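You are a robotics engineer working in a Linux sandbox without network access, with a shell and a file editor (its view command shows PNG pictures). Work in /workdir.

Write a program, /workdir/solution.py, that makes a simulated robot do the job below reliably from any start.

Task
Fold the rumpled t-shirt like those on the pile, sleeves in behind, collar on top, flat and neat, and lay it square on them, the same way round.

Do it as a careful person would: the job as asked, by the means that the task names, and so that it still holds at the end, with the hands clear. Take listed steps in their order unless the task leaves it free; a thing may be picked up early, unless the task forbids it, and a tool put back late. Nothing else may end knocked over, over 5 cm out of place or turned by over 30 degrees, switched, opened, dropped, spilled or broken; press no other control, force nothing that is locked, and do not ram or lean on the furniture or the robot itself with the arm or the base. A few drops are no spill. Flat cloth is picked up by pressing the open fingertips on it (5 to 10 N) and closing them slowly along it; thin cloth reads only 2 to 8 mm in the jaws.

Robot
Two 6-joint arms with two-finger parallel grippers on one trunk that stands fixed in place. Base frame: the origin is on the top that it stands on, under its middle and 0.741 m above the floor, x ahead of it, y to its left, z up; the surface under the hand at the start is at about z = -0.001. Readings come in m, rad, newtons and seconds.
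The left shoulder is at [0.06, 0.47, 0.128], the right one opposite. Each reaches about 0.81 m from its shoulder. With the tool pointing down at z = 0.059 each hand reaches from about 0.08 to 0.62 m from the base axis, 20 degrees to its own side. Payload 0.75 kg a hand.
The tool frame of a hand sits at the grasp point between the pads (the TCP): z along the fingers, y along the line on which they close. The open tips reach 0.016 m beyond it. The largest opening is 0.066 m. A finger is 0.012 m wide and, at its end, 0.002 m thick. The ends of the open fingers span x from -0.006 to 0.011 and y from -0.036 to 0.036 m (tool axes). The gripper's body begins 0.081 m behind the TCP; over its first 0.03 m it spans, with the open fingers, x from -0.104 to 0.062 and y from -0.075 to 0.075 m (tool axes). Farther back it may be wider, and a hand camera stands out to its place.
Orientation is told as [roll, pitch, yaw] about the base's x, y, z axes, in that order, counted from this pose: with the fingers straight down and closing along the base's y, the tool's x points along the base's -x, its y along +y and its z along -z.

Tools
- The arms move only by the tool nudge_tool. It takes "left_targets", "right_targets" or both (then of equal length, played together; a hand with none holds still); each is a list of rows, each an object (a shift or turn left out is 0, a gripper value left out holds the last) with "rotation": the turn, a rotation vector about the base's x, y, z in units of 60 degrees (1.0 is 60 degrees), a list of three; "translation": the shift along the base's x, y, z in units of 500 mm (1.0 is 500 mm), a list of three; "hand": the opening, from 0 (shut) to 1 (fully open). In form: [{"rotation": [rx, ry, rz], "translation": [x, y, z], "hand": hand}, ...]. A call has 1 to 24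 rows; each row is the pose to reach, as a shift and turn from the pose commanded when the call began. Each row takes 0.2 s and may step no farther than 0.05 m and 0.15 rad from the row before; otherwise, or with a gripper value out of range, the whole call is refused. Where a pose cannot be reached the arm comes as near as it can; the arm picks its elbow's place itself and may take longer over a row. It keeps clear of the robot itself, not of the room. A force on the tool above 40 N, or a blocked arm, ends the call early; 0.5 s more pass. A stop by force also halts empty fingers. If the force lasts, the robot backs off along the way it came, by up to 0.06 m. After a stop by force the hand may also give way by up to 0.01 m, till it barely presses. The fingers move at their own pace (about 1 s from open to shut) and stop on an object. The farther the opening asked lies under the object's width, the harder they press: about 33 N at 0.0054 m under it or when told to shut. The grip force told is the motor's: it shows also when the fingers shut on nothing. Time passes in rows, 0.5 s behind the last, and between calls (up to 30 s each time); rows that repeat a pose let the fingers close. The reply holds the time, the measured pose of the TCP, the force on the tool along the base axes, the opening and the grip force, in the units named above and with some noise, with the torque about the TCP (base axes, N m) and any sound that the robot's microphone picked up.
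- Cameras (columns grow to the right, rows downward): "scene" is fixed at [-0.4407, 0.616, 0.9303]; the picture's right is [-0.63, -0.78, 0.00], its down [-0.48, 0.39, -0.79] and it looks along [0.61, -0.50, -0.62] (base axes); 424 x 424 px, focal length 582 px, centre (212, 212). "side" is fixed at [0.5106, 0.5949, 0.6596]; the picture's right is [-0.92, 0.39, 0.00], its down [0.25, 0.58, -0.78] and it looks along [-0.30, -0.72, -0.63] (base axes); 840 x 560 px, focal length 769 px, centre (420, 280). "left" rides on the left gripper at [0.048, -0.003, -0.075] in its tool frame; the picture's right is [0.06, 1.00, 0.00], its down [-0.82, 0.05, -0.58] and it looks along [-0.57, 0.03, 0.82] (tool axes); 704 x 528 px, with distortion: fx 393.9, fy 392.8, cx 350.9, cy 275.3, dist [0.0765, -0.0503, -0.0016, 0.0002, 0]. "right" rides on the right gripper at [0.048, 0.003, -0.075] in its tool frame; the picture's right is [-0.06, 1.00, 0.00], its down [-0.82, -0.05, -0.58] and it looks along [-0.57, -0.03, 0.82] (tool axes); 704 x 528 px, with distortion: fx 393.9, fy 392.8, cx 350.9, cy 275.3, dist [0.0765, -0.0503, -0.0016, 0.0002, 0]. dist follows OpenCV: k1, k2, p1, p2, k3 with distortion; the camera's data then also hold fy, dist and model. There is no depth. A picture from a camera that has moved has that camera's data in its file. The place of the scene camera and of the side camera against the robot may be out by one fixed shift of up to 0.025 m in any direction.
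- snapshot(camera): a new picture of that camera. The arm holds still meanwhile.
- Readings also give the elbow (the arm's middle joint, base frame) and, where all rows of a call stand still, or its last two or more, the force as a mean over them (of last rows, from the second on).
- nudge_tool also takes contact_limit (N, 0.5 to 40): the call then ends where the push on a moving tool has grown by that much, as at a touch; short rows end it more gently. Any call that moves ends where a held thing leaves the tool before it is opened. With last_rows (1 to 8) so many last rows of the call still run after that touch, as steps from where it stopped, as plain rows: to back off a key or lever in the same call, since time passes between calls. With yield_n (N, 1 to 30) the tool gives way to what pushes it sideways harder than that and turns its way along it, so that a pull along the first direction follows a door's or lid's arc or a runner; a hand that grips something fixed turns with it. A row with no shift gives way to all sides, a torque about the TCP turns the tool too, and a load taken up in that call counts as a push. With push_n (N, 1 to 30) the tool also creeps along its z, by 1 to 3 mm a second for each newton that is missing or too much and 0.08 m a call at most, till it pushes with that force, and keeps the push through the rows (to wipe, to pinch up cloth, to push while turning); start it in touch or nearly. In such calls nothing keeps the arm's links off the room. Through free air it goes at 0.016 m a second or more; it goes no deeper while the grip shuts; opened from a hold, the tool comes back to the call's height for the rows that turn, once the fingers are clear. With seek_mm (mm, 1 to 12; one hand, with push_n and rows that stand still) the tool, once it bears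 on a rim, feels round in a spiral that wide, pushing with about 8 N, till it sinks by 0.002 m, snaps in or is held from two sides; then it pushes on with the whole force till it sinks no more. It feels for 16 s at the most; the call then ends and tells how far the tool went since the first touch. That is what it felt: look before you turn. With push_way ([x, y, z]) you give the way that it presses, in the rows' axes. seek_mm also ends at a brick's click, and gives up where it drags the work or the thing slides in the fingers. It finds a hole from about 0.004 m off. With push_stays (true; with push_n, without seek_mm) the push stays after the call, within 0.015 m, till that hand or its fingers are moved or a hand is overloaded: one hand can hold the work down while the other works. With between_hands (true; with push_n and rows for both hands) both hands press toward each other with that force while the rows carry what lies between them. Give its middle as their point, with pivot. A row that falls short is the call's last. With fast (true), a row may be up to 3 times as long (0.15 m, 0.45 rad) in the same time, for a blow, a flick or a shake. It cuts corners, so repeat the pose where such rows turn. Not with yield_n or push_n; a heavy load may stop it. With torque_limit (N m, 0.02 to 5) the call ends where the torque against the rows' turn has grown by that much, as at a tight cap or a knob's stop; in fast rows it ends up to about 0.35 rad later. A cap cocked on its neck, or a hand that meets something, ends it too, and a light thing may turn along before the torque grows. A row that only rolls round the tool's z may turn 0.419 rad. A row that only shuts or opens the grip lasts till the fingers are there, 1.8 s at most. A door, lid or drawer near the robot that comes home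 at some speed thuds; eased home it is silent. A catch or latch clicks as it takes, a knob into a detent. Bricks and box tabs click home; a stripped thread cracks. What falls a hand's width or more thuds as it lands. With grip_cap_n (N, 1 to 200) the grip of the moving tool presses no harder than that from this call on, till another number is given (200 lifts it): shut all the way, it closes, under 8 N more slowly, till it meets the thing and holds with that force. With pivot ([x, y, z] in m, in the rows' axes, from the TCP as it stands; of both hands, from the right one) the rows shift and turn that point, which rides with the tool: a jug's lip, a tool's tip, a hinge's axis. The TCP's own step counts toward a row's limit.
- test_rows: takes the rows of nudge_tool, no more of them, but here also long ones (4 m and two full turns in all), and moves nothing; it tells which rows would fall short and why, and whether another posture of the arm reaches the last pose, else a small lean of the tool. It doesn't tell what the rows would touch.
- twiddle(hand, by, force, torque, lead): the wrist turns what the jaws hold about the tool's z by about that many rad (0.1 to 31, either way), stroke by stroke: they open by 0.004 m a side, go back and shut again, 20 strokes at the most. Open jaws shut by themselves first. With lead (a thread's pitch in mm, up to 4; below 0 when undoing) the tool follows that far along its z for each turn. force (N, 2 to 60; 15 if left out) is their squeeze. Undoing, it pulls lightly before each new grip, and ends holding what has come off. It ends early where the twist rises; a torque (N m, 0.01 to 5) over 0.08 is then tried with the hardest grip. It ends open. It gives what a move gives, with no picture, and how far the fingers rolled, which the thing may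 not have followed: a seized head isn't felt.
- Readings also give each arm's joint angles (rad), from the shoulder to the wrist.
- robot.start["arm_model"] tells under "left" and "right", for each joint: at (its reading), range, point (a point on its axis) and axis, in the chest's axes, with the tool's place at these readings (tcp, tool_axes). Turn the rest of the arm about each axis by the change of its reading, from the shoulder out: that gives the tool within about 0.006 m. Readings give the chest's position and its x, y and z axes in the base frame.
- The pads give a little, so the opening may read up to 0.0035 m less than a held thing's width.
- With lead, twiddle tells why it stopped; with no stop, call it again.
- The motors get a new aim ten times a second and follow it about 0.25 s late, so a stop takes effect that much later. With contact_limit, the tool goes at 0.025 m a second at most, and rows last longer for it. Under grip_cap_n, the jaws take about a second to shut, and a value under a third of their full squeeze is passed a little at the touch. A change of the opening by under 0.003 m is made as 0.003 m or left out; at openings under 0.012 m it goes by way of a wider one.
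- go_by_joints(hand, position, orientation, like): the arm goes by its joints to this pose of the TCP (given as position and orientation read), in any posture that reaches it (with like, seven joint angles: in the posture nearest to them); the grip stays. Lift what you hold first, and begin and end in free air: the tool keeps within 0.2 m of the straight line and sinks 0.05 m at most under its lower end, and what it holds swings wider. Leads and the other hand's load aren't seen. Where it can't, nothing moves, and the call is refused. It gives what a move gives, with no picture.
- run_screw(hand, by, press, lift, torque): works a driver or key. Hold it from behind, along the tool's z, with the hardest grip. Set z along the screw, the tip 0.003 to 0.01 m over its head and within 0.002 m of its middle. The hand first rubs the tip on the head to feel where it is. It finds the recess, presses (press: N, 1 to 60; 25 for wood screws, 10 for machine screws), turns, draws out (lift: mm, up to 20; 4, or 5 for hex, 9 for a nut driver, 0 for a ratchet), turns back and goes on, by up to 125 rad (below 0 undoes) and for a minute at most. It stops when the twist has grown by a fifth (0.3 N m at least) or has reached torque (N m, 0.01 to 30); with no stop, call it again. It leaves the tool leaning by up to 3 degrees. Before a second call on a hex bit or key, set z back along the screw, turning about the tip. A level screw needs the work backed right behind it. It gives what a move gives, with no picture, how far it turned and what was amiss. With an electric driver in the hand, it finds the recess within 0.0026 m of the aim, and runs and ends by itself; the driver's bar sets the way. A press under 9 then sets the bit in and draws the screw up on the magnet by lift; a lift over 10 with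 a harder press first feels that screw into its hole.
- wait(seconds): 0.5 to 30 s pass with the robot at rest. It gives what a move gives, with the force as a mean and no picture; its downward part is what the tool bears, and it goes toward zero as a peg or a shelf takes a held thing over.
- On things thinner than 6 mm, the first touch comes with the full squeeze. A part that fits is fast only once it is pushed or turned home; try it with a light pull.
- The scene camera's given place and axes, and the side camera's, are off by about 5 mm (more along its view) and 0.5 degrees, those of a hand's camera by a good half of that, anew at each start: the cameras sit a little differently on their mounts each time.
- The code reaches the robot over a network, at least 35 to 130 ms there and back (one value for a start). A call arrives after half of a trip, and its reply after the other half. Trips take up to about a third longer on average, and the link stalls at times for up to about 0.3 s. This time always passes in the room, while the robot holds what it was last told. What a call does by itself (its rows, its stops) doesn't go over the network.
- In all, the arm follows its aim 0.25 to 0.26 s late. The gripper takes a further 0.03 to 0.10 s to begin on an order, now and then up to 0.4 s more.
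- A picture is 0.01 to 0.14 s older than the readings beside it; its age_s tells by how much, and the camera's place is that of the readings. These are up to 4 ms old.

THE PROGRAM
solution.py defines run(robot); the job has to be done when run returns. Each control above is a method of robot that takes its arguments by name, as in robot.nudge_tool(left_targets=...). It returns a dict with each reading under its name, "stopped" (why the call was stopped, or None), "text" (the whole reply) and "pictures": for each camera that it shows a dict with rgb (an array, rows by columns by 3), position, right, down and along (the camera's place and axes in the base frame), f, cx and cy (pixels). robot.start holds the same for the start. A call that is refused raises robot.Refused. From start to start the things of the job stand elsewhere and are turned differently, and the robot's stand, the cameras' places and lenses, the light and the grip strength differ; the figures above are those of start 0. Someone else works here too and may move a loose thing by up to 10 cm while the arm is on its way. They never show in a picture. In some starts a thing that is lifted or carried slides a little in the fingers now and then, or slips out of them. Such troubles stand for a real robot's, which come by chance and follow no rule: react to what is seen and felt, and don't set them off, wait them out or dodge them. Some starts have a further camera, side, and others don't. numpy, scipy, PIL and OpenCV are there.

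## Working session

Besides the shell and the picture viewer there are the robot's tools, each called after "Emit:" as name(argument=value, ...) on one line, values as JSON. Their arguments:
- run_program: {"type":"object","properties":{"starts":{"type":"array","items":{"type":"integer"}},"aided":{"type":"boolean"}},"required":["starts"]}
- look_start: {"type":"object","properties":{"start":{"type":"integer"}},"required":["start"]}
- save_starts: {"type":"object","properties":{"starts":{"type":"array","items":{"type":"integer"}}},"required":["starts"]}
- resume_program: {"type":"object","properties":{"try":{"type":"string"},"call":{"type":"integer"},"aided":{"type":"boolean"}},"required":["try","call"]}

Start 0 reads:
time_s: 0.0
left_position: [0.289, 0.304, 0.3041]
left_orientation: [0.012, 0.015, 0.0]
left_wrist_force: [0.0, 0.0, -0.9]
left_ft_torque: [-0.01, -0.03, 0.05]
left_opening: 0.0659
left_finger_force: 0.1
left_joint angles: [0.628, -0.211, 0.0, 1.546, -0.002, 1.827, 0.627]
left_elbow: [0.056, 0.4731, 0.434]
right_position: [0.3948, -0.47, 0.2024]
right_orientation: [0.0, 0.017, 0.005]
right_wrist_force: [1.0, 0.6, 0.3]
right_ft_torque: [0.0, 0.01, 0.0]
right_opening: 0.0659
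right_finger_force: 0.0
right_joint angles: [0.0, -0.066, 0.0, 1.733, 0.0, 1.492, -0.007]
right_elbow: [0.0999, -0.4699, 0.4309]
chest position: [-0.0, -0.0001, 0.1279]
chest axes: [[1.0, 0.0, 0.0], [0.0, 1.0, 0.0], [0.0, 0.0, 1.0]]
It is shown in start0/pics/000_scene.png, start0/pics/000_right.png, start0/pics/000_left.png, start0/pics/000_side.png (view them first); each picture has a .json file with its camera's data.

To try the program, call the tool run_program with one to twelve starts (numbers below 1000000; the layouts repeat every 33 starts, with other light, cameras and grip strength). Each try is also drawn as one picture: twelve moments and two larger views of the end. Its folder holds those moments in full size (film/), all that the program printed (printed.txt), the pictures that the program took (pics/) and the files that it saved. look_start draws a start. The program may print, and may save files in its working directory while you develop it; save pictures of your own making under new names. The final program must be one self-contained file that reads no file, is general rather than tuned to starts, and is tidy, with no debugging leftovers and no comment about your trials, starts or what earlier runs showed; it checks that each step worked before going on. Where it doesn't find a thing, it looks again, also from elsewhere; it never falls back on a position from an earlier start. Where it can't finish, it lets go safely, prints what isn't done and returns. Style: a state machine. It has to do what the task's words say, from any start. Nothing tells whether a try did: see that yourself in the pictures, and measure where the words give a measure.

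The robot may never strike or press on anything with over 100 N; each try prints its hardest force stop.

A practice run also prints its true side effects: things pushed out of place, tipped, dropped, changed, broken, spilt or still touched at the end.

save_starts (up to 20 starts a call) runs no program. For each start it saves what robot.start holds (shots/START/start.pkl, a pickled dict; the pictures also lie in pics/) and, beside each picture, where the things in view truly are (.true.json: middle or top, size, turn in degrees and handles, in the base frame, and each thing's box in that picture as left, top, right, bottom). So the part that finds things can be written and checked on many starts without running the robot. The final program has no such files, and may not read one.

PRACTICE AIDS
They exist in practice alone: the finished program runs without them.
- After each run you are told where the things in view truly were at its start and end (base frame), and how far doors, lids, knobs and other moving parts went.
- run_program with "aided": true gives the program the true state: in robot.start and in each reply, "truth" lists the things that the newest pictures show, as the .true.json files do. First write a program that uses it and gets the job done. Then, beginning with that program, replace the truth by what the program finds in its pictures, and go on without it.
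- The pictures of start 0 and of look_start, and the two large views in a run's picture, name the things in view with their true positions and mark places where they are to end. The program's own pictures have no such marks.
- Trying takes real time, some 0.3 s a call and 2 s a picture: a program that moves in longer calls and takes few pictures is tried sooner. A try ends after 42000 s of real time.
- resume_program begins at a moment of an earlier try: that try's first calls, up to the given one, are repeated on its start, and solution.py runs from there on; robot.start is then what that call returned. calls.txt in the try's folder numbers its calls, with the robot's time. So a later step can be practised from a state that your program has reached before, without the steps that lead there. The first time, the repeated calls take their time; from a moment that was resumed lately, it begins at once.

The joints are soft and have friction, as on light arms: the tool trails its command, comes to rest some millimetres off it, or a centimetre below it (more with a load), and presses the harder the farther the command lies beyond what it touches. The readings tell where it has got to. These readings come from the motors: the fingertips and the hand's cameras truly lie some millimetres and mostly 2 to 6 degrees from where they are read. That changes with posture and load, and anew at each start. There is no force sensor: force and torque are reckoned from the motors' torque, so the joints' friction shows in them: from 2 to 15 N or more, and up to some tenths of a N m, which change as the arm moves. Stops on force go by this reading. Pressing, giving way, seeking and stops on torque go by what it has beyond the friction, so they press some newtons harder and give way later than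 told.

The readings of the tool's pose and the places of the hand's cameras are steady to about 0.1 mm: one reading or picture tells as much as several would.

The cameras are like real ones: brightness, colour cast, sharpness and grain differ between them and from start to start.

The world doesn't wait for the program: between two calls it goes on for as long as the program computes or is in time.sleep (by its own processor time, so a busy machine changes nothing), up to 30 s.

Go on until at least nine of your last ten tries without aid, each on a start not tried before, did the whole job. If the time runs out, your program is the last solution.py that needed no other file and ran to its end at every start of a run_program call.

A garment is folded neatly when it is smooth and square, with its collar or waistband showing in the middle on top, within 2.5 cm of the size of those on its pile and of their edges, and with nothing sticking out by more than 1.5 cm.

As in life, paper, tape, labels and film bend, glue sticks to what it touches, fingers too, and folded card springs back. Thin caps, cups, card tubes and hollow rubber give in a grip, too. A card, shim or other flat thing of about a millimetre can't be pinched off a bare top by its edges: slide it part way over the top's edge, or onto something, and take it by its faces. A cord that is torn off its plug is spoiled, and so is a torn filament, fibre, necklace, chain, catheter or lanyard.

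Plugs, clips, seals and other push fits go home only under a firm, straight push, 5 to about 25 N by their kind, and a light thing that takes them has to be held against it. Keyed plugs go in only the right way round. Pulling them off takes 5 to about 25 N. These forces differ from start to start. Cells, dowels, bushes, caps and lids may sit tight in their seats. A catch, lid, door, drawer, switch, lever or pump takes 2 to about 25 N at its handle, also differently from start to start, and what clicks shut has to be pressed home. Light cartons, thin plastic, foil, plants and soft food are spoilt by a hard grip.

```bash
cd /workdir; ls -laR . | head -50; cat start0/pics/*.json; nproc; free -g; python3 -c "import cv2, scipy, numpy; print(cv2.__version__, scipy.__version__, numpy.__version__)"; pip list 2>/dev/null
```

```text
.:
total 16
drwxr-xr-x  4 agent agent 4096 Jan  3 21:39 .
drwxr-xr-x 22 root  root  4096 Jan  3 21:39 ..
drwxr-xr-x  2 agent agent 4096 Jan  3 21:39 pics
drwxr-xr-x  3 agent agent 4096 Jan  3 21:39 start0

./pics:
total 8
drwxr-xr-x 2 agent agent 4096 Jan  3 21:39 .
drwxr-xr-x 4 agent agent 4096 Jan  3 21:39 ..

./start0:
total 12
drwxr-xr-x 3 agent agent 4096 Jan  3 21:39 .
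drwxr-xr-x 4 agent agent 4096 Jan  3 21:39 ..
drwxr-xr-x 2 agent agent 4096 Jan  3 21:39 pics

./start0/pics:
total 1828
drwxr-xr-x 2 agent agent   4096 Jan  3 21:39 .
drwxr-xr-x 3 agent agent   4096 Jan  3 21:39 ..
-rw-r--r-- 1 agent agent    276 Jan  1  1970 000_left.json
-rw-r--r-- 1 agent agent 450439 Jan  1  1970 000_left.png
-rw-r--r-- 1 agent agent    278 Jan  1  1970 000_right.json
-rw-r--r-- 1 agent agent 483554 Jan  1  1970 000_right.png
-rw-r--r-- 1 agent agent    196 Jan  1  1970 000_scene.json
-rw-r--r-- 1 agent agent 238957 Jan  1  1970 000_scene.png
-rw-r--r-- 1 agent agent    197 Jan  1  1970 000_side.json
-rw-r--r-- 1 agent agent 666334 Jan  1  1970 000_side.png
{"position": [0.2422, 0.2997, 0.3821], "right": [-0.0597, 0.9982, 0.0144], "down": [0.826, 0.0412, 0.5623], "along": [0.5606, 0.0454, -0.8269], "f": 393.9, "cx": 350.9, "cy": 275.3, "fy": 392.8, "dist": [0.0765, -0.0503, -0.0016, 0.0002, 0], "model": "radial", "age_s": 0.045}{"position": [0.3487, -0.4669, 0.2792], "right": [0.0529, 0.9986, -0.0004], "down": [0.8271, -0.0436, 0.5604], "along": [0.5595, -0.03, -0.8283], "f": 393.9, "cx": 350.9, "cy": 275.3, "fy": 392.8, "dist": [0.0765, -0.0503, -0.0016, 0.0002, 0], "model": "radial", "age_s": 0.029}{"position": [-0.4407, 0.616, 0.9303], "right": [-0.6308, -0.776, 0.0], "down": [-0.4796, 0.3899, -0.7861], "along": [0.61, -0.4959, -0.6181], "f": 582.5, "cx": 212.0, "cy": 212.0, "age_s": 0.028}{"position": [0.5106, 0.5949, 0.6596], "right": [-0.9207, 0.3903, 0.0], "down": [0.2454, 0.579, -0.7775], "along": [-0.3035, -0.7159, -0.6288], "f": 769.3, "cx": 420.0, "cy": 280.0, "age_s": 0.028}2
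               total        used        free      shared  buff/cache   available
Mem:               3           0           3           0           0           3
Swap:              0           0           0
4.12.0 1.16.1 2.3.5
```

View /workdir/start0/pics/000_scene.png

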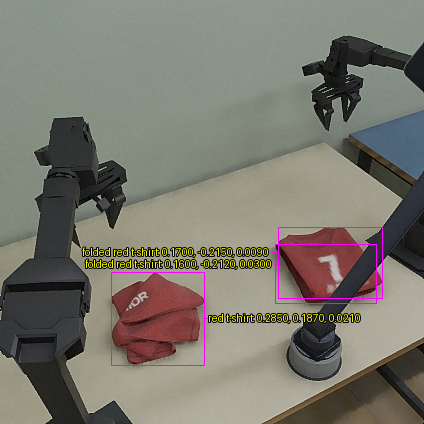

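View /workdir/start0/pics/000_side.png

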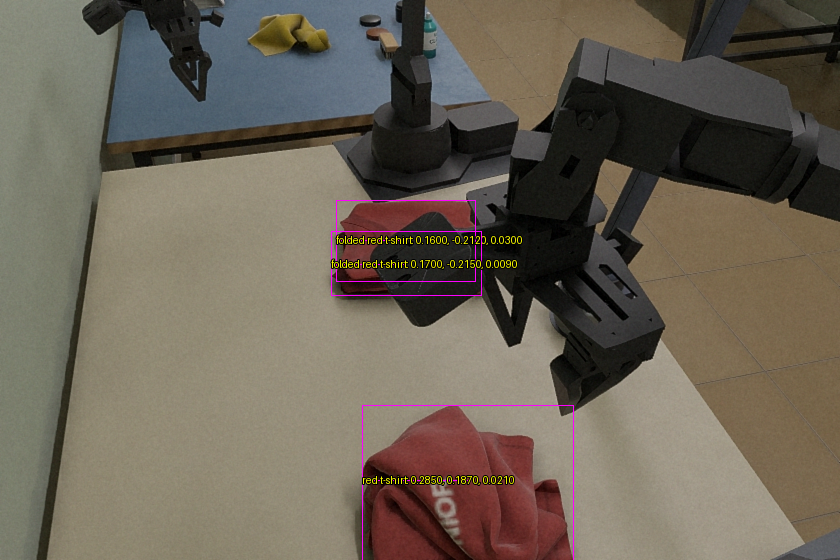

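View /workdir/start0/pics/000_left.png

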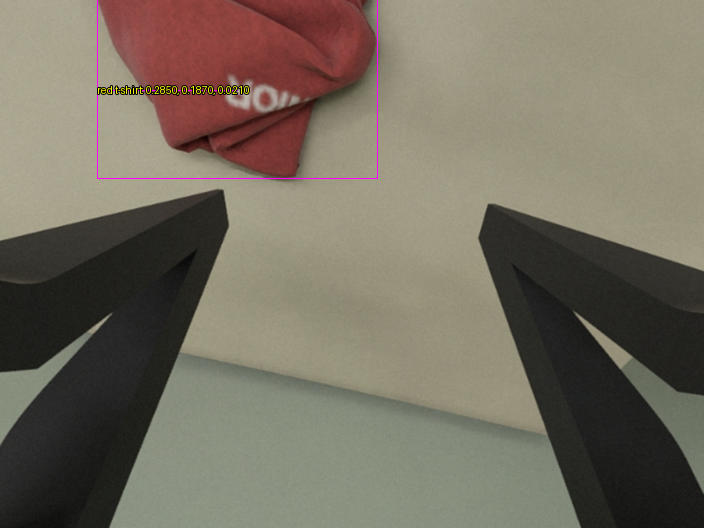

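View /workdir/start0/pics/000_right.png

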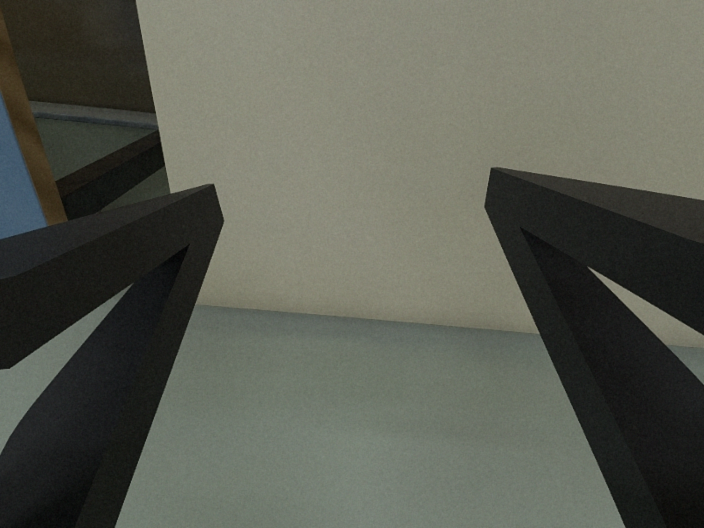

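Emit:
save_starts(starts=[0,1,2,3,4,5,6,7,8,9,10,11,12,13,14,15,16,17,18,19])

```text
shots/0: start.pkl, pics/000_scene.true.json, pics/000_right.true.json, pics/000_left.true.json, pics/000_side.true.json
shots/1: start.pkl, pics/000_scene.true.json, pics/000_right.true.json, pics/000_left.true.json, pics/000_side.true.json
shots/2: start.pkl, pics/000_scene.true.json, pics/000_right.true.json, pics/000_left.true.json, pics/000_side.true.json
shots/3: start.pkl, pics/000_scene.true.json, pics/000_right.true.json, pics/000_left.true.json, pics/000_side.true.json
shots/4: start.pkl, pics/000_scene.true.json, pics/000_right.true.json, pics/000_left.true.json, pics/000_side.true.json
shots/5: start.pkl, pics/000_scene.true.json, pics/000_right.true.json, pics/000_left.true.json, pics/000_side.true.json
shots/6: start.pkl, pics/000_scene.true.json, pics/000_right.true.json, pics/000_left.true.json, pics/000_side.true.json
shots/7: start.pkl, pics/000_scene.true.json, pics/000_right.true.json, pics/000_left.true.json, pics/000_side.true.json
shots/8: start.pkl, pics/000_scene.true.json, pics/000_right.true.json, pics/000_left.true.json, pics/000_side.true.json
shots/9: start.pkl, pics/000_scene.true.json, pics/000_right.true.json, pics/000_left.true.json, pics/000_side.true.json
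shots/10: start.pkl, pics/000_scene.true.json, pics/000_right.true.json, pics/000_left.true.json, pics/000_side.true.json
shots/11: start.pkl, pics/000_scene.true.json, pics/000_right.true.json, pics/000_left.true.json, pics/000_side.true.json
shots/12: start.pkl, pics/000_scene.true.json, pics/000_right.true.json, pics/000_left.true.json, pics/000_side.true.json
shots/13: start.pkl, pics/000_scene.true.json, pics/000_right.true.json, pics/000_left.true.json, pics/000_side.true.json
shots/14: start.pkl, pics/000_scene.true.json, pics/000_right.true.json, pics/000_left.true.json, pics/000_side.true.json
shots/15: start.pkl, pics/000_scene.true.json, pics/000_right.true.json, pics/000_left.true.json, pics/000_side.true.json
shots/16: start.pkl, pics/000_scene.true.json, pics/000_right.true.json, pics/000_left.true.json, pics/000_side.true.json
shots/17: start.pkl, pics/000_scene.true.json, pics/000_right.true.json, pics/000_left.true.json, pics/000_side.true.json
shots/18: start.pkl, pics/000_scene.true.json, pics/000_right.true.json, pics/000_left.true.json, pics/000_side.true.json
shots/19: start.pkl, pics/000_scene.true.json, pics/000_right.true.json, pics/000_left.true.json, pics/000_side.true.json
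```

Emit:
save_starts(starts=[20,21,22,23,24,25,26,27,28,29,30,31,32])

```text
shots/20: start.pkl, pics/000_scene.true.json, pics/000_right.true.json, pics/000_left.true.json, pics/000_side.true.json
shots/21: start.pkl, pics/000_scene.true.json, pics/000_right.true.json, pics/000_left.true.json, pics/000_side.true.json
shots/22: start.pkl, pics/000_scene.true.json, pics/000_right.true.json, pics/000_left.true.json, pics/000_side.true.json
shots/23: start.pkl, pics/000_scene.true.json, pics/000_right.true.json, pics/000_left.true.json, pics/000_side.true.json
shots/24: start.pkl, pics/000_scene.true.json, pics/000_right.true.json, pics/000_left.true.json, pics/000_side.true.json
shots/25: start.pkl, pics/000_scene.true.json, pics/000_right.true.json, pics/000_left.true.json, pics/000_side.true.json
shots/26: start.pkl, pics/000_scene.true.json, pics/000_right.true.json, pics/000_left.true.json, pics/000_side.true.json
shots/27: start.pkl, pics/000_scene.true.json, pics/000_right.true.json, pics/000_left.true.json, pics/000_side.true.json
shots/28: start.pkl, pics/000_scene.true.json, pics/000_right.true.json, pics/000_left.true.json, pics/000_side.true.json
shots/29: start.pkl, pics/000_scene.true.json, pics/000_right.true.json, pics/000_left.true.json, pics/000_side.true.json
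shots/30: start.pkl, pics/000_scene.true.json, pics/000_right.true.json, pics/000_left.true.json, pics/000_side.true.json
shots/31: start.pkl, pics/000_scene.true.json, pics/000_right.true.json, pics/000_left.true.json, pics/000_side.true.json
shots/32: start.pkl, pics/000_scene.true.json, pics/000_right.true.json, pics/000_left.true.json, pics/000_side.true.json
```

```bash
cd /workdir; python3 -c "
import pickle,json
for i in range(33):
    s=pickle.load(open(f'shots/{i}/start.pkl','rb'))
    seen={}
    print(i)
    for c in ['scene','side','left','right']:
      for t in json.load(open(f'shots/{i}/pics/000_{c}.true.json'))['things']:
        k=(t['name'],tuple(t['centre']))
        if k in seen: continue
        seen[k]=1
        print('    ',c,{a:b for a,b in t.items() if a not in ('box','corners','own_corners')})
"
python3 -c "
import pickle,numpy as np,cv2
ims=[]
for i in range(33):
    s=pickle.load(open(f'shots/{i}/start.pkl','rb'))
    im=s['pictures']['scene']['rgb'][:,:,::-1].copy()
    cv2.putText(im,str(i),(5,25),0,0.9,(0,255,255),2)
    ims.append(im)
ims+= [np.zeros_like(im)]*3
for k in range(3):
    cv2.imwrite(f'pics/scenes{k}.png',np.vstack([np.hstack(ims[k*12+r*4:k*12+r*4+4]) for r in range(3)]))
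"
```

```text
0
     scene {'name': 'red t-shirt', 'centre': [0.285, 0.187, 0.021], 'top_z': 0.064, 'lies_open': 0.21, 'neck': [0.325, 0.229, 0.001]}
     scene {'name': 'folded red t-shirt', 'centre': [0.16, -0.212, 0.03], 'size': [0.189, 0.229, 0.021], 'yaw': -112.0, 'tilt': 0, 'foot_top_z': [0.02, 0.041]}
     scene {'name': 'folded red t-shirt', 'centre': [0.17, -0.215, 0.009], 'size': [0.189, 0.229, 0.021], 'yaw': -115.0, 'tilt': 0, 'foot_top_z': [-0.003, 0.022]}
1
     scene {'name': 'red t-shirt', 'centre': [0.187, 0.11, 0.013], 'top_z': 0.056, 'lies_open': 0.22, 'neck': [0.207, 0.164, -0.007]}
     scene {'name': 'folded red t-shirt', 'centre': [0.301, -0.235, 0.022], 'size': [0.189, 0.229, 0.021], 'yaw': -109.0, 'tilt': 0, 'foot_top_z': [0.012, 0.033]}
     scene {'name': 'folded red t-shirt', 'centre': [0.309, -0.229, 0.001], 'size': [0.189, 0.229, 0.021], 'yaw': -111.0, 'tilt': 0, 'foot_top_z': [-0.011, 0.014]}
2
     scene {'name': 'red t-shirt', 'centre': [0.007, -0.163, 0.013], 'top_z': 0.056, 'lies_open': 0.22, 'neck': [-0.05, -0.175, -0.007]}
     scene {'name': 'cleaner bottle', 'centre': [0.452, 0.783, 0.038], 'size': [0.036, 0.036, 0.094], 'yaw': 75.0, 'tilt': 0, 'foot_top_z': [-0.009, 0.085]}
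3
     scene {'name': 'red t-shirt', 'centre': [0.182, -0.033, 0.014], 'top_z': 0.057, 'lies_open': 0.22, 'neck': [0.138, -0.071, -0.006]}
     scene {'name': 'folded red t-shirt', 'centre': [0.319, 0.276, 0.024], 'size': [0.189, 0.229, 0.021], 'yaw': 62.0, 'tilt': 0, 'foot_top_z': [0.013, 0.034]}
     scene {'name': 'folded red t-shirt', 'centre': [0.31, 0.272, 0.003], 'size': [0.189, 0.229, 0.021], 'yaw': 59.0, 'tilt': 0, 'foot_top_z': [-0.01, 0.015]}
4
     scene {'name': 'red t-shirt', 'centre': [0.176, -0.145, 0.014], 'top_z': 0.057, 'lies_open': 0.22, 'neck': [0.14, -0.191, -0.006]}
     scene {'name': 'folded red t-shirt', 'centre': [0.075, 0.208, 0.023], 'size': [0.189, 0.229, 0.021], 'yaw': 104.0, 'tilt': 0, 'foot_top_z': [0.013, 0.034]}
5
     scene {'name': 'red t-shirt', 'centre': [0.167, 0.139, 0.014], 'top_z': 0.057, 'lies_open': 0.22, 'neck': [0.223, 0.153, -0.006]}
     scene {'name': 'folded red t-shirt', 'centre': [0.17, -0.195, 0.024], 'size': [0.189, 0.229, 0.021], 'yaw': -88.0, 'tilt': 0, 'foot_top_z': [0.013, 0.034]}
     scene {'name': 'folded red t-shirt', 'centre': [0.182, -0.187, 0.003], 'size': [0.189, 0.229, 0.021], 'yaw': -90.0, 'tilt': 0, 'foot_top_z': [-0.01, 0.015]}
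6
     scene {'name': 'red t-shirt', 'centre': [0.157, 0.155, 0.021], 'top_z': 0.064, 'lies_open': 0.22, 'neck': [0.206, 0.186, 0.001]}
     scene {'name': 'folded red t-shirt', 'centre': [0.105, -0.216, 0.03], 'size': [0.189, 0.229, 0.021], 'yaw': -88.0, 'tilt': 0, 'foot_top_z': [0.02, 0.041]}
     scene {'name': 'folded red t-shirt', 'centre': [0.118, -0.207, 0.009], 'size': [0.189, 0.229, 0.021], 'yaw': -90.0, 'tilt': 0, 'foot_top_z': [-0.003, 0.022]}
7
     scene {'name': 'red t-shirt', 'centre': [0.144, -0.255, 0.013], 'top_z': 0.057, 'lies_open': 0.22, 'neck': [0.108, -0.3, -0.006]}
     scene {'name': 'folded red t-shirt', 'centre': [0.202, 0.177, 0.023], 'size': [0.189, 0.229, 0.021], 'yaw': 69.0, 'tilt': 0, 'foot_top_z': [0.013, 0.033]}
     scene {'name': 'folded red t-shirt', 'centre': [0.193, 0.172, 0.002], 'size': [0.189, 0.229, 0.021], 'yaw': 66.0, 'tilt': 0, 'foot_top_z': [-0.011, 0.014]}
8
     scene {'name': 'red t-shirt', 'centre': [0.175, 0.022, 0.018], 'top_z': 0.061, 'lies_open': 0.22, 'neck': [0.231, 0.036, -0.002]}
     scene {'name': 'folded red t-shirt', 'centre': [0.075, -0.239, 0.027], 'size': [0.189, 0.229, 0.021], 'yaw': -107.0, 'tilt': 0, 'foot_top_z': [0.017, 0.038]}
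     scene {'name': 'folded red t-shirt', 'centre': [0.085, -0.242, 0.006], 'size': [0.189, 0.229, 0.021], 'yaw': -110.0, 'tilt': 0, 'foot_top_z': [-0.006, 0.019]}
9
     scene {'name': 'red t-shirt', 'centre': [0.259, 0.078, 0.018], 'top_z': 0.061, 'lies_open': 0.22, 'neck': [0.308, 0.107, -0.002]}
     scene {'name': 'folded red t-shirt', 'centre': [0.279, -0.26, 0.028], 'size': [0.189, 0.229, 0.021], 'yaw': -80.0, 'tilt': 0, 'foot_top_z': [0.017, 0.038]}
     scene {'name': 'folded red t-shirt', 'centre': [0.29, -0.248, 0.007], 'size': [0.189, 0.229, 0.021], 'yaw': -83.0, 'tilt': 0, 'foot_top_z': [-0.006, 0.019]}
10
     scene {'name': 'red t-shirt', 'centre': [0.188, 0.238, 0.015], 'top_z': 0.058, 'lies_open': 0.22, 'neck': [0.233, 0.274, -0.005]}
     scene {'name': 'folded red t-shirt', 'centre': [0.206, -0.17, 0.024], 'size': [0.189, 0.229, 0.021], 'yaw': -62.0, 'tilt': 0, 'foot_top_z': [0.014, 0.035]}
     scene {'name': 'folded red t-shirt', 'centre': [0.211, -0.165, 0.003], 'size': [0.189, 0.229, 0.021], 'yaw': -64.0, 'tilt': 0, 'foot_top_z': [-0.009, 0.016]}
11
     scene {'name': 'red t-shirt', 'centre': [0.247, -0.237, 0.014], 'top_z': 0.057, 'lies_open': 0.22, 'neck': [0.197, -0.267, -0.006]}
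     scene {'name': 'folded red t-shirt', 'centre': [0.232, 0.229, 0.023], 'size': [0.189, 0.229, 0.021], 'yaw': 82.0, 'tilt': 0, 'foot_top_z': [0.013, 0.034]}
     scene {'name': 'folded red t-shirt', 'centre': [0.222, 0.23, 0.002], 'size': [0.189, 0.229, 0.021], 'yaw': 80.0, 'tilt': 0, 'foot_top_z': [-0.01, 0.015]}
     scene {'name': 'cleaner bottle', 'centre': [0.464, 0.864, 0.039], 'size': [0.036, 0.036, 0.094], 'yaw': 86.0, 'tilt': 0, 'foot_top_z': [-0.008, 0.086]}
12
     scene {'name': 'red t-shirt', 'centre': [0.073, 0.207, 0.016], 'top_z': 0.059, 'lies_open': 0.22, 'neck': [0.124, 0.234, -0.004]}
     scene {'name': 'folded red t-shirt', 'centre': [0.246, -0.15, 0.026], 'size': [0.189, 0.229, 0.021], 'yaw': -59.0, 'tilt': 0, 'foot_top_z': [0.015, 0.036]}
     scene {'name': 'folded red t-shirt', 'centre': [0.252, -0.139, 0.005], 'size': [0.189, 0.229, 0.021], 'yaw': -61.0, 'tilt': 0, 'foot_top_z': [-0.008, 0.017]}
13
     scene {'name': 'red t-shirt', 'centre': [0.165, -0.119, 0.019], 'top_z': 0.062, 'lies_open': 0.22, 'neck': [0.107, -0.125, -0.001]}
     scene {'name': 'folded red t-shirt', 'centre': [0.133, 0.17, 0.028], 'size': [0.189, 0.229, 0.021], 'yaw': 99.0, 'tilt': 0, 'foot_top_z': [0.018, 0.039]}
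     scene {'name': 'folded red t-shirt', 'centre': [0.122, 0.16, 0.007], 'size': [0.189, 0.229, 0.021], 'yaw': 97.0, 'tilt': 0, 'foot_top_z': [-0.005, 0.02]}
14
     scene {'name': 'red t-shirt', 'centre': [0.291, -0.051, 0.013], 'top_z': 0.056, 'lies_open': 0.22, 'neck': [0.234, -0.06, -0.007]}
     scene {'name': 'folded red t-shirt', 'centre': [0.248, 0.25, 0.022], 'size': [0.189, 0.229, 0.021], 'yaw': 69.0, 'tilt': 0, 'foot_top_z': [0.012, 0.033]}
     scene {'name': 'folded red t-shirt', 'centre': [0.238, 0.249, 0.001], 'size': [0.189, 0.229, 0.021], 'yaw': 66.0, 'tilt': 0, 'foot_top_z': [-0.011, 0.013]}
15
     scene {'name': 'red t-shirt', 'centre': [0.167, -0.22, 0.015], 'top_z': 0.058, 'lies_open': 0.22, 'neck': [0.135, -0.268, -0.005]}
     scene {'name': 'folded red t-shirt', 'centre': [0.297, 0.152, 0.024], 'size': [0.189, 0.229, 0.021], 'yaw': 76.0, 'tilt': 0, 'foot_top_z': [0.014, 0.034]}
     scene {'name': 'folded red t-shirt', 'centre': [0.288, 0.156, 0.003], 'size': [0.189, 0.229, 0.021], 'yaw': 74.0, 'tilt': 0, 'foot_top_z': [-0.009, 0.015]}
16
     scene {'name': 'red t-shirt', 'centre': [0.26, -0.056, 0.012], 'top_z': 0.055, 'lies_open': 0.22, 'neck': [0.214, -0.092, -0.008]}
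     scene {'name': 'folded red t-shirt', 'centre': [0.183, 0.23, 0.022], 'size': [0.189, 0.229, 0.021], 'yaw': 92.0, 'tilt': 0, 'foot_top_z': [0.011, 0.032]}
     scene {'name': 'folded red t-shirt', 'centre': [0.173, 0.225, 0.001], 'size': [0.189, 0.229, 0.021], 'yaw': 89.0, 'tilt': 0, 'foot_top_z': [-0.012, 0.013]}
17
     scene {'name': 'red t-shirt', 'centre': [0.194, -0.159, 0.021], 'top_z': 0.064, 'lies_open': 0.22, 'neck': [0.151, -0.197, 0.001]}
     scene {'name': 'folded red t-shirt', 'centre': [0.279, 0.204, 0.03], 'size': [0.189, 0.229, 0.021], 'yaw': 92.0, 'tilt': 0, 'foot_top_z': [0.02, 0.04]}
     scene {'name': 'folded red t-shirt', 'centre': [0.267, 0.196, 0.009], 'size': [0.189, 0.229, 0.021], 'yaw': 90.0, 'tilt': 0, 'foot_top_z': [-0.003, 0.021]}
18
     scene {'name': 'red t-shirt', 'centre': [0.217, -0.127, 0.014], 'top_z': 0.057, 'lies_open': 0.22, 'neck': [0.166, -0.154, -0.006]}
     scene {'name': 'folded red t-shirt', 'centre': [0.186, 0.201, 0.024], 'size': [0.189, 0.229, 0.021], 'yaw': 82.0, 'tilt': 0, 'foot_top_z': [0.013, 0.034]}
     scene {'name': 'folded red t-shirt', 'centre': [0.176, 0.203, 0.003], 'size': [0.189, 0.229, 0.021], 'yaw': 80.0, 'tilt': 0, 'foot_top_z': [-0.01, 0.015]}
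19
     scene {'name': 'red t-shirt', 'centre': [0.109, -0.125, 0.012], 'top_z': 0.055, 'lies_open': 0.22, 'neck': [0.064, -0.16, -0.008]}
20
     scene {'name': 'red t-shirt', 'centre': [0.178, -0.006, 0.012], 'top_z': 0.055, 'lies_open': 0.22, 'neck': [0.124, -0.025, -0.008]}
     scene {'name': 'folded red t-shirt', 'centre': [0.23, 0.214, 0.022], 'size': [0.189, 0.229, 0.021], 'yaw': 50.0, 'tilt': 0, 'foot_top_z': [0.011, 0.032]}
     scene {'name': 'folded red t-shirt', 'centre': [0.22, 0.212, 0.001], 'size': [0.189, 0.229, 0.021], 'yaw': 48.0, 'tilt': 0, 'foot_top_z': [-0.012, 0.013]}
21
     scene {'name': 'red t-shirt', 'centre': [0.15, -0.158, 0.017], 'top_z': 0.06, 'lies_open': 0.22, 'neck': [0.109, -0.199, -0.003]}
     scene {'name': 'folded red t-shirt', 'centre': [0.268, 0.304, 0.026], 'size': [0.189, 0.229, 0.021], 'yaw': 76.0, 'tilt': 0, 'foot_top_z': [0.016, 0.036]}
     scene {'name': 'folded red t-shirt', 'centre': [0.258, 0.304, 0.005], 'size': [0.189, 0.229, 0.021], 'yaw': 74.0, 'tilt': 0, 'foot_top_z': [-0.008, 0.017]}
22
     scene {'name': 'red t-shirt', 'centre': [0.241, 0.08, 0.016], 'top_z': 0.059, 'lies_open': 0.22, 'neck': [0.267, 0.132, -0.004]}
     scene {'name': 'folded red t-shirt', 'centre': [0.131, -0.26, 0.025], 'size': [0.189, 0.229, 0.021], 'yaw': -108.0, 'tilt': 0, 'foot_top_z': [0.015, 0.035]}
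     scene {'name': 'folded red t-shirt', 'centre': [0.14, -0.257, 0.004], 'size': [0.189, 0.229, 0.021], 'yaw': -110.0, 'tilt': 0, 'foot_top_z': [-0.009, 0.016]}
23
     scene {'name': 'red t-shirt', 'centre': [0.258, -0.117, 0.013], 'top_z': 0.056, 'lies_open': 0.22, 'neck': [0.206, -0.142, -0.007]}
     scene {'name': 'folded red t-shirt', 'centre': [0.202, 0.2, 0.023], 'size': [0.189, 0.229, 0.021], 'yaw': 55.0, 'tilt': 0, 'foot_top_z': [0.012, 0.033]}
     scene {'name': 'folded red t-shirt', 'centre': [0.193, 0.197, 0.001], 'size': [0.189, 0.229, 0.021], 'yaw': 52.0, 'tilt': 0, 'foot_top_z': [-0.011, 0.014]}
24
     scene {'name': 'red t-shirt', 'centre': [0.171, 0.014, 0.012], 'top_z': 0.055, 'lies_open': 0.22, 'neck': [0.127, -0.023, -0.008]}
     scene {'name': 'folded red t-shirt', 'centre': [0.096, 0.253, 0.022], 'size': [0.189, 0.229, 0.021], 'yaw': 91.0, 'tilt': 0, 'foot_top_z': [0.011, 0.032]}
     scene {'name': 'folded red t-shirt', 'centre': [0.084, 0.246, 0.0], 'size': [0.189, 0.229, 0.021], 'yaw': 89.0, 'tilt': 0, 'foot_top_z': [-0.012, 0.013]}
25
     scene {'name': 'red t-shirt', 'centre': [0.12, -0.114, 0.019], 'top_z': 0.062, 'lies_open': 0.22, 'neck': [0.074, -0.148, -0.001]}
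     scene {'name': 'folded red t-shirt', 'centre': [0.141, 0.171, 0.029], 'size': [0.189, 0.229, 0.021], 'yaw': 75.0, 'tilt': 0, 'foot_top_z': [0.018, 0.039]}
     scene {'name': 'folded red t-shirt', 'centre': [0.131, 0.175, 0.008], 'size': [0.189, 0.229, 0.021], 'yaw': 72.0, 'tilt': 0, 'foot_top_z': [-0.005, 0.02]}
26
     scene {'name': 'red t-shirt', 'centre': [0.206, -0.056, 0.02], 'top_z': 0.063, 'lies_open': 0.22, 'neck': [0.25, -0.017, 0.0]}
     scene {'name': 'folded red t-shirt', 'centre': [0.261, -0.314, 0.03], 'size': [0.189, 0.229, 0.021], 'yaw': -117.0, 'tilt': 0, 'foot_top_z': [0.019, 0.04]}
     scene {'name': 'folded red t-shirt', 'centre': [0.269, -0.311, 0.009], 'size': [0.189, 0.229, 0.021], 'yaw': -120.0, 'tilt': 0, 'foot_top_z': [-0.004, 0.021]}
27
     scene {'name': 'red t-shirt', 'centre': [0.204, 0.09, 0.012], 'top_z': 0.055, 'lies_open': 0.22, 'neck': [0.252, 0.122, -0.008]}
     scene {'name': 'folded red t-shirt', 'centre': [0.201, -0.237, 0.022], 'size': [0.189, 0.229, 0.021], 'yaw': -112.0, 'tilt': 0, 'foot_top_z': [0.011, 0.032]}
     scene {'name': 'folded red t-shirt', 'centre': [0.211, -0.242, 0.001], 'size': [0.189, 0.229, 0.021], 'yaw': -114.0, 'tilt': 0, 'foot_top_z': [-0.012, 0.013]}
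28
     scene {'name': 'red t-shirt', 'centre': [0.245, 0.22, 0.02], 'top_z': 0.063, 'lies_open': 0.22, 'neck': [0.287, 0.259, 0.0]}
     scene {'name': 'folded red t-shirt', 'centre': [0.246, -0.245, 0.029], 'size': [0.189, 0.229, 0.021], 'yaw': -105.0, 'tilt': 0, 'foot_top_z': [0.019, 0.04]}
     scene {'name': 'folded red t-shirt', 'centre': [0.256, -0.249, 0.008], 'size': [0.189, 0.229, 0.021], 'yaw': -108.0, 'tilt': 0, 'foot_top_z': [-0.004, 0.021]}
29
     scene {'name': 'red t-shirt', 'centre': [0.089, -0.139, 0.016], 'top_z': 0.059, 'lies_open': 0.22, 'neck': [0.035, -0.158, -0.004]}
     scene {'name': 'folded red t-shirt', 'centre': [0.186, 0.196, 0.026], 'size': [0.189, 0.229, 0.021], 'yaw': 61.0, 'tilt': 0, 'foot_top_z': [0.015, 0.036]}
     scene {'name': 'folded red t-shirt', 'centre': [0.177, 0.194, 0.005], 'size': [0.189, 0.229, 0.021], 'yaw': 59.0, 'tilt': 0, 'foot_top_z': [-0.008, 0.017]}
30
     scene {'name': 'red t-shirt', 'centre': [0.168, -0.042, 0.016], 'top_z': 0.059, 'lies_open': 0.22, 'neck': [0.121, -0.076, -0.004]}
     scene {'name': 'folded red t-shirt', 'centre': [0.127, 0.224, 0.026], 'size': [0.189, 0.229, 0.021], 'yaw': 72.0, 'tilt': 0, 'foot_top_z': [0.015, 0.036]}
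     scene {'name': 'folded red t-shirt', 'centre': [0.118, 0.222, 0.005], 'size': [0.189, 0.229, 0.021], 'yaw': 69.0, 'tilt': 0, 'foot_top_z': [-0.008, 0.017]}
31
     scene {'name': 'red t-shirt', 'centre': [0.184, -0.171, 0.019], 'top_z': 0.062, 'lies_open': 0.22, 'neck': [0.129, -0.189, -0.001]}
     scene {'name': 'cleaner bottle', 'centre': [0.494, 0.831, 0.045], 'size': [0.036, 0.036, 0.094], 'yaw': 83.0, 'tilt': 0, 'foot_top_z': [-0.002, 0.092]}
     scene {'name': 'suede brush', 'centre': [0.419, 0.87, 0.014], 'size': [0.03, 0.076, 0.033], 'yaw': 173.0, 'tilt': 0, 'foot_top_z': [-0.002, 0.031]}
32
     scene {'name': 'red t-shirt', 'centre': [0.178, 0.188, 0.016], 'top_z': 0.059, 'lies_open': 0.22, 'neck': [0.231, 0.211, -0.004]}
     scene {'name': 'folded red t-shirt', 'centre': [0.174, -0.252, 0.025], 'size': [0.189, 0.229, 0.021], 'yaw': -67.0, 'tilt': 0, 'foot_top_z': [0.015, 0.036]}
     scene {'name': 'folded red t-shirt', 'centre': [0.182, -0.238, 0.004], 'size': [0.189, 0.229, 0.021], 'yaw': -70.0, 'tilt': 0, 'foot_top_z': [-0.008, 0.017]}
```

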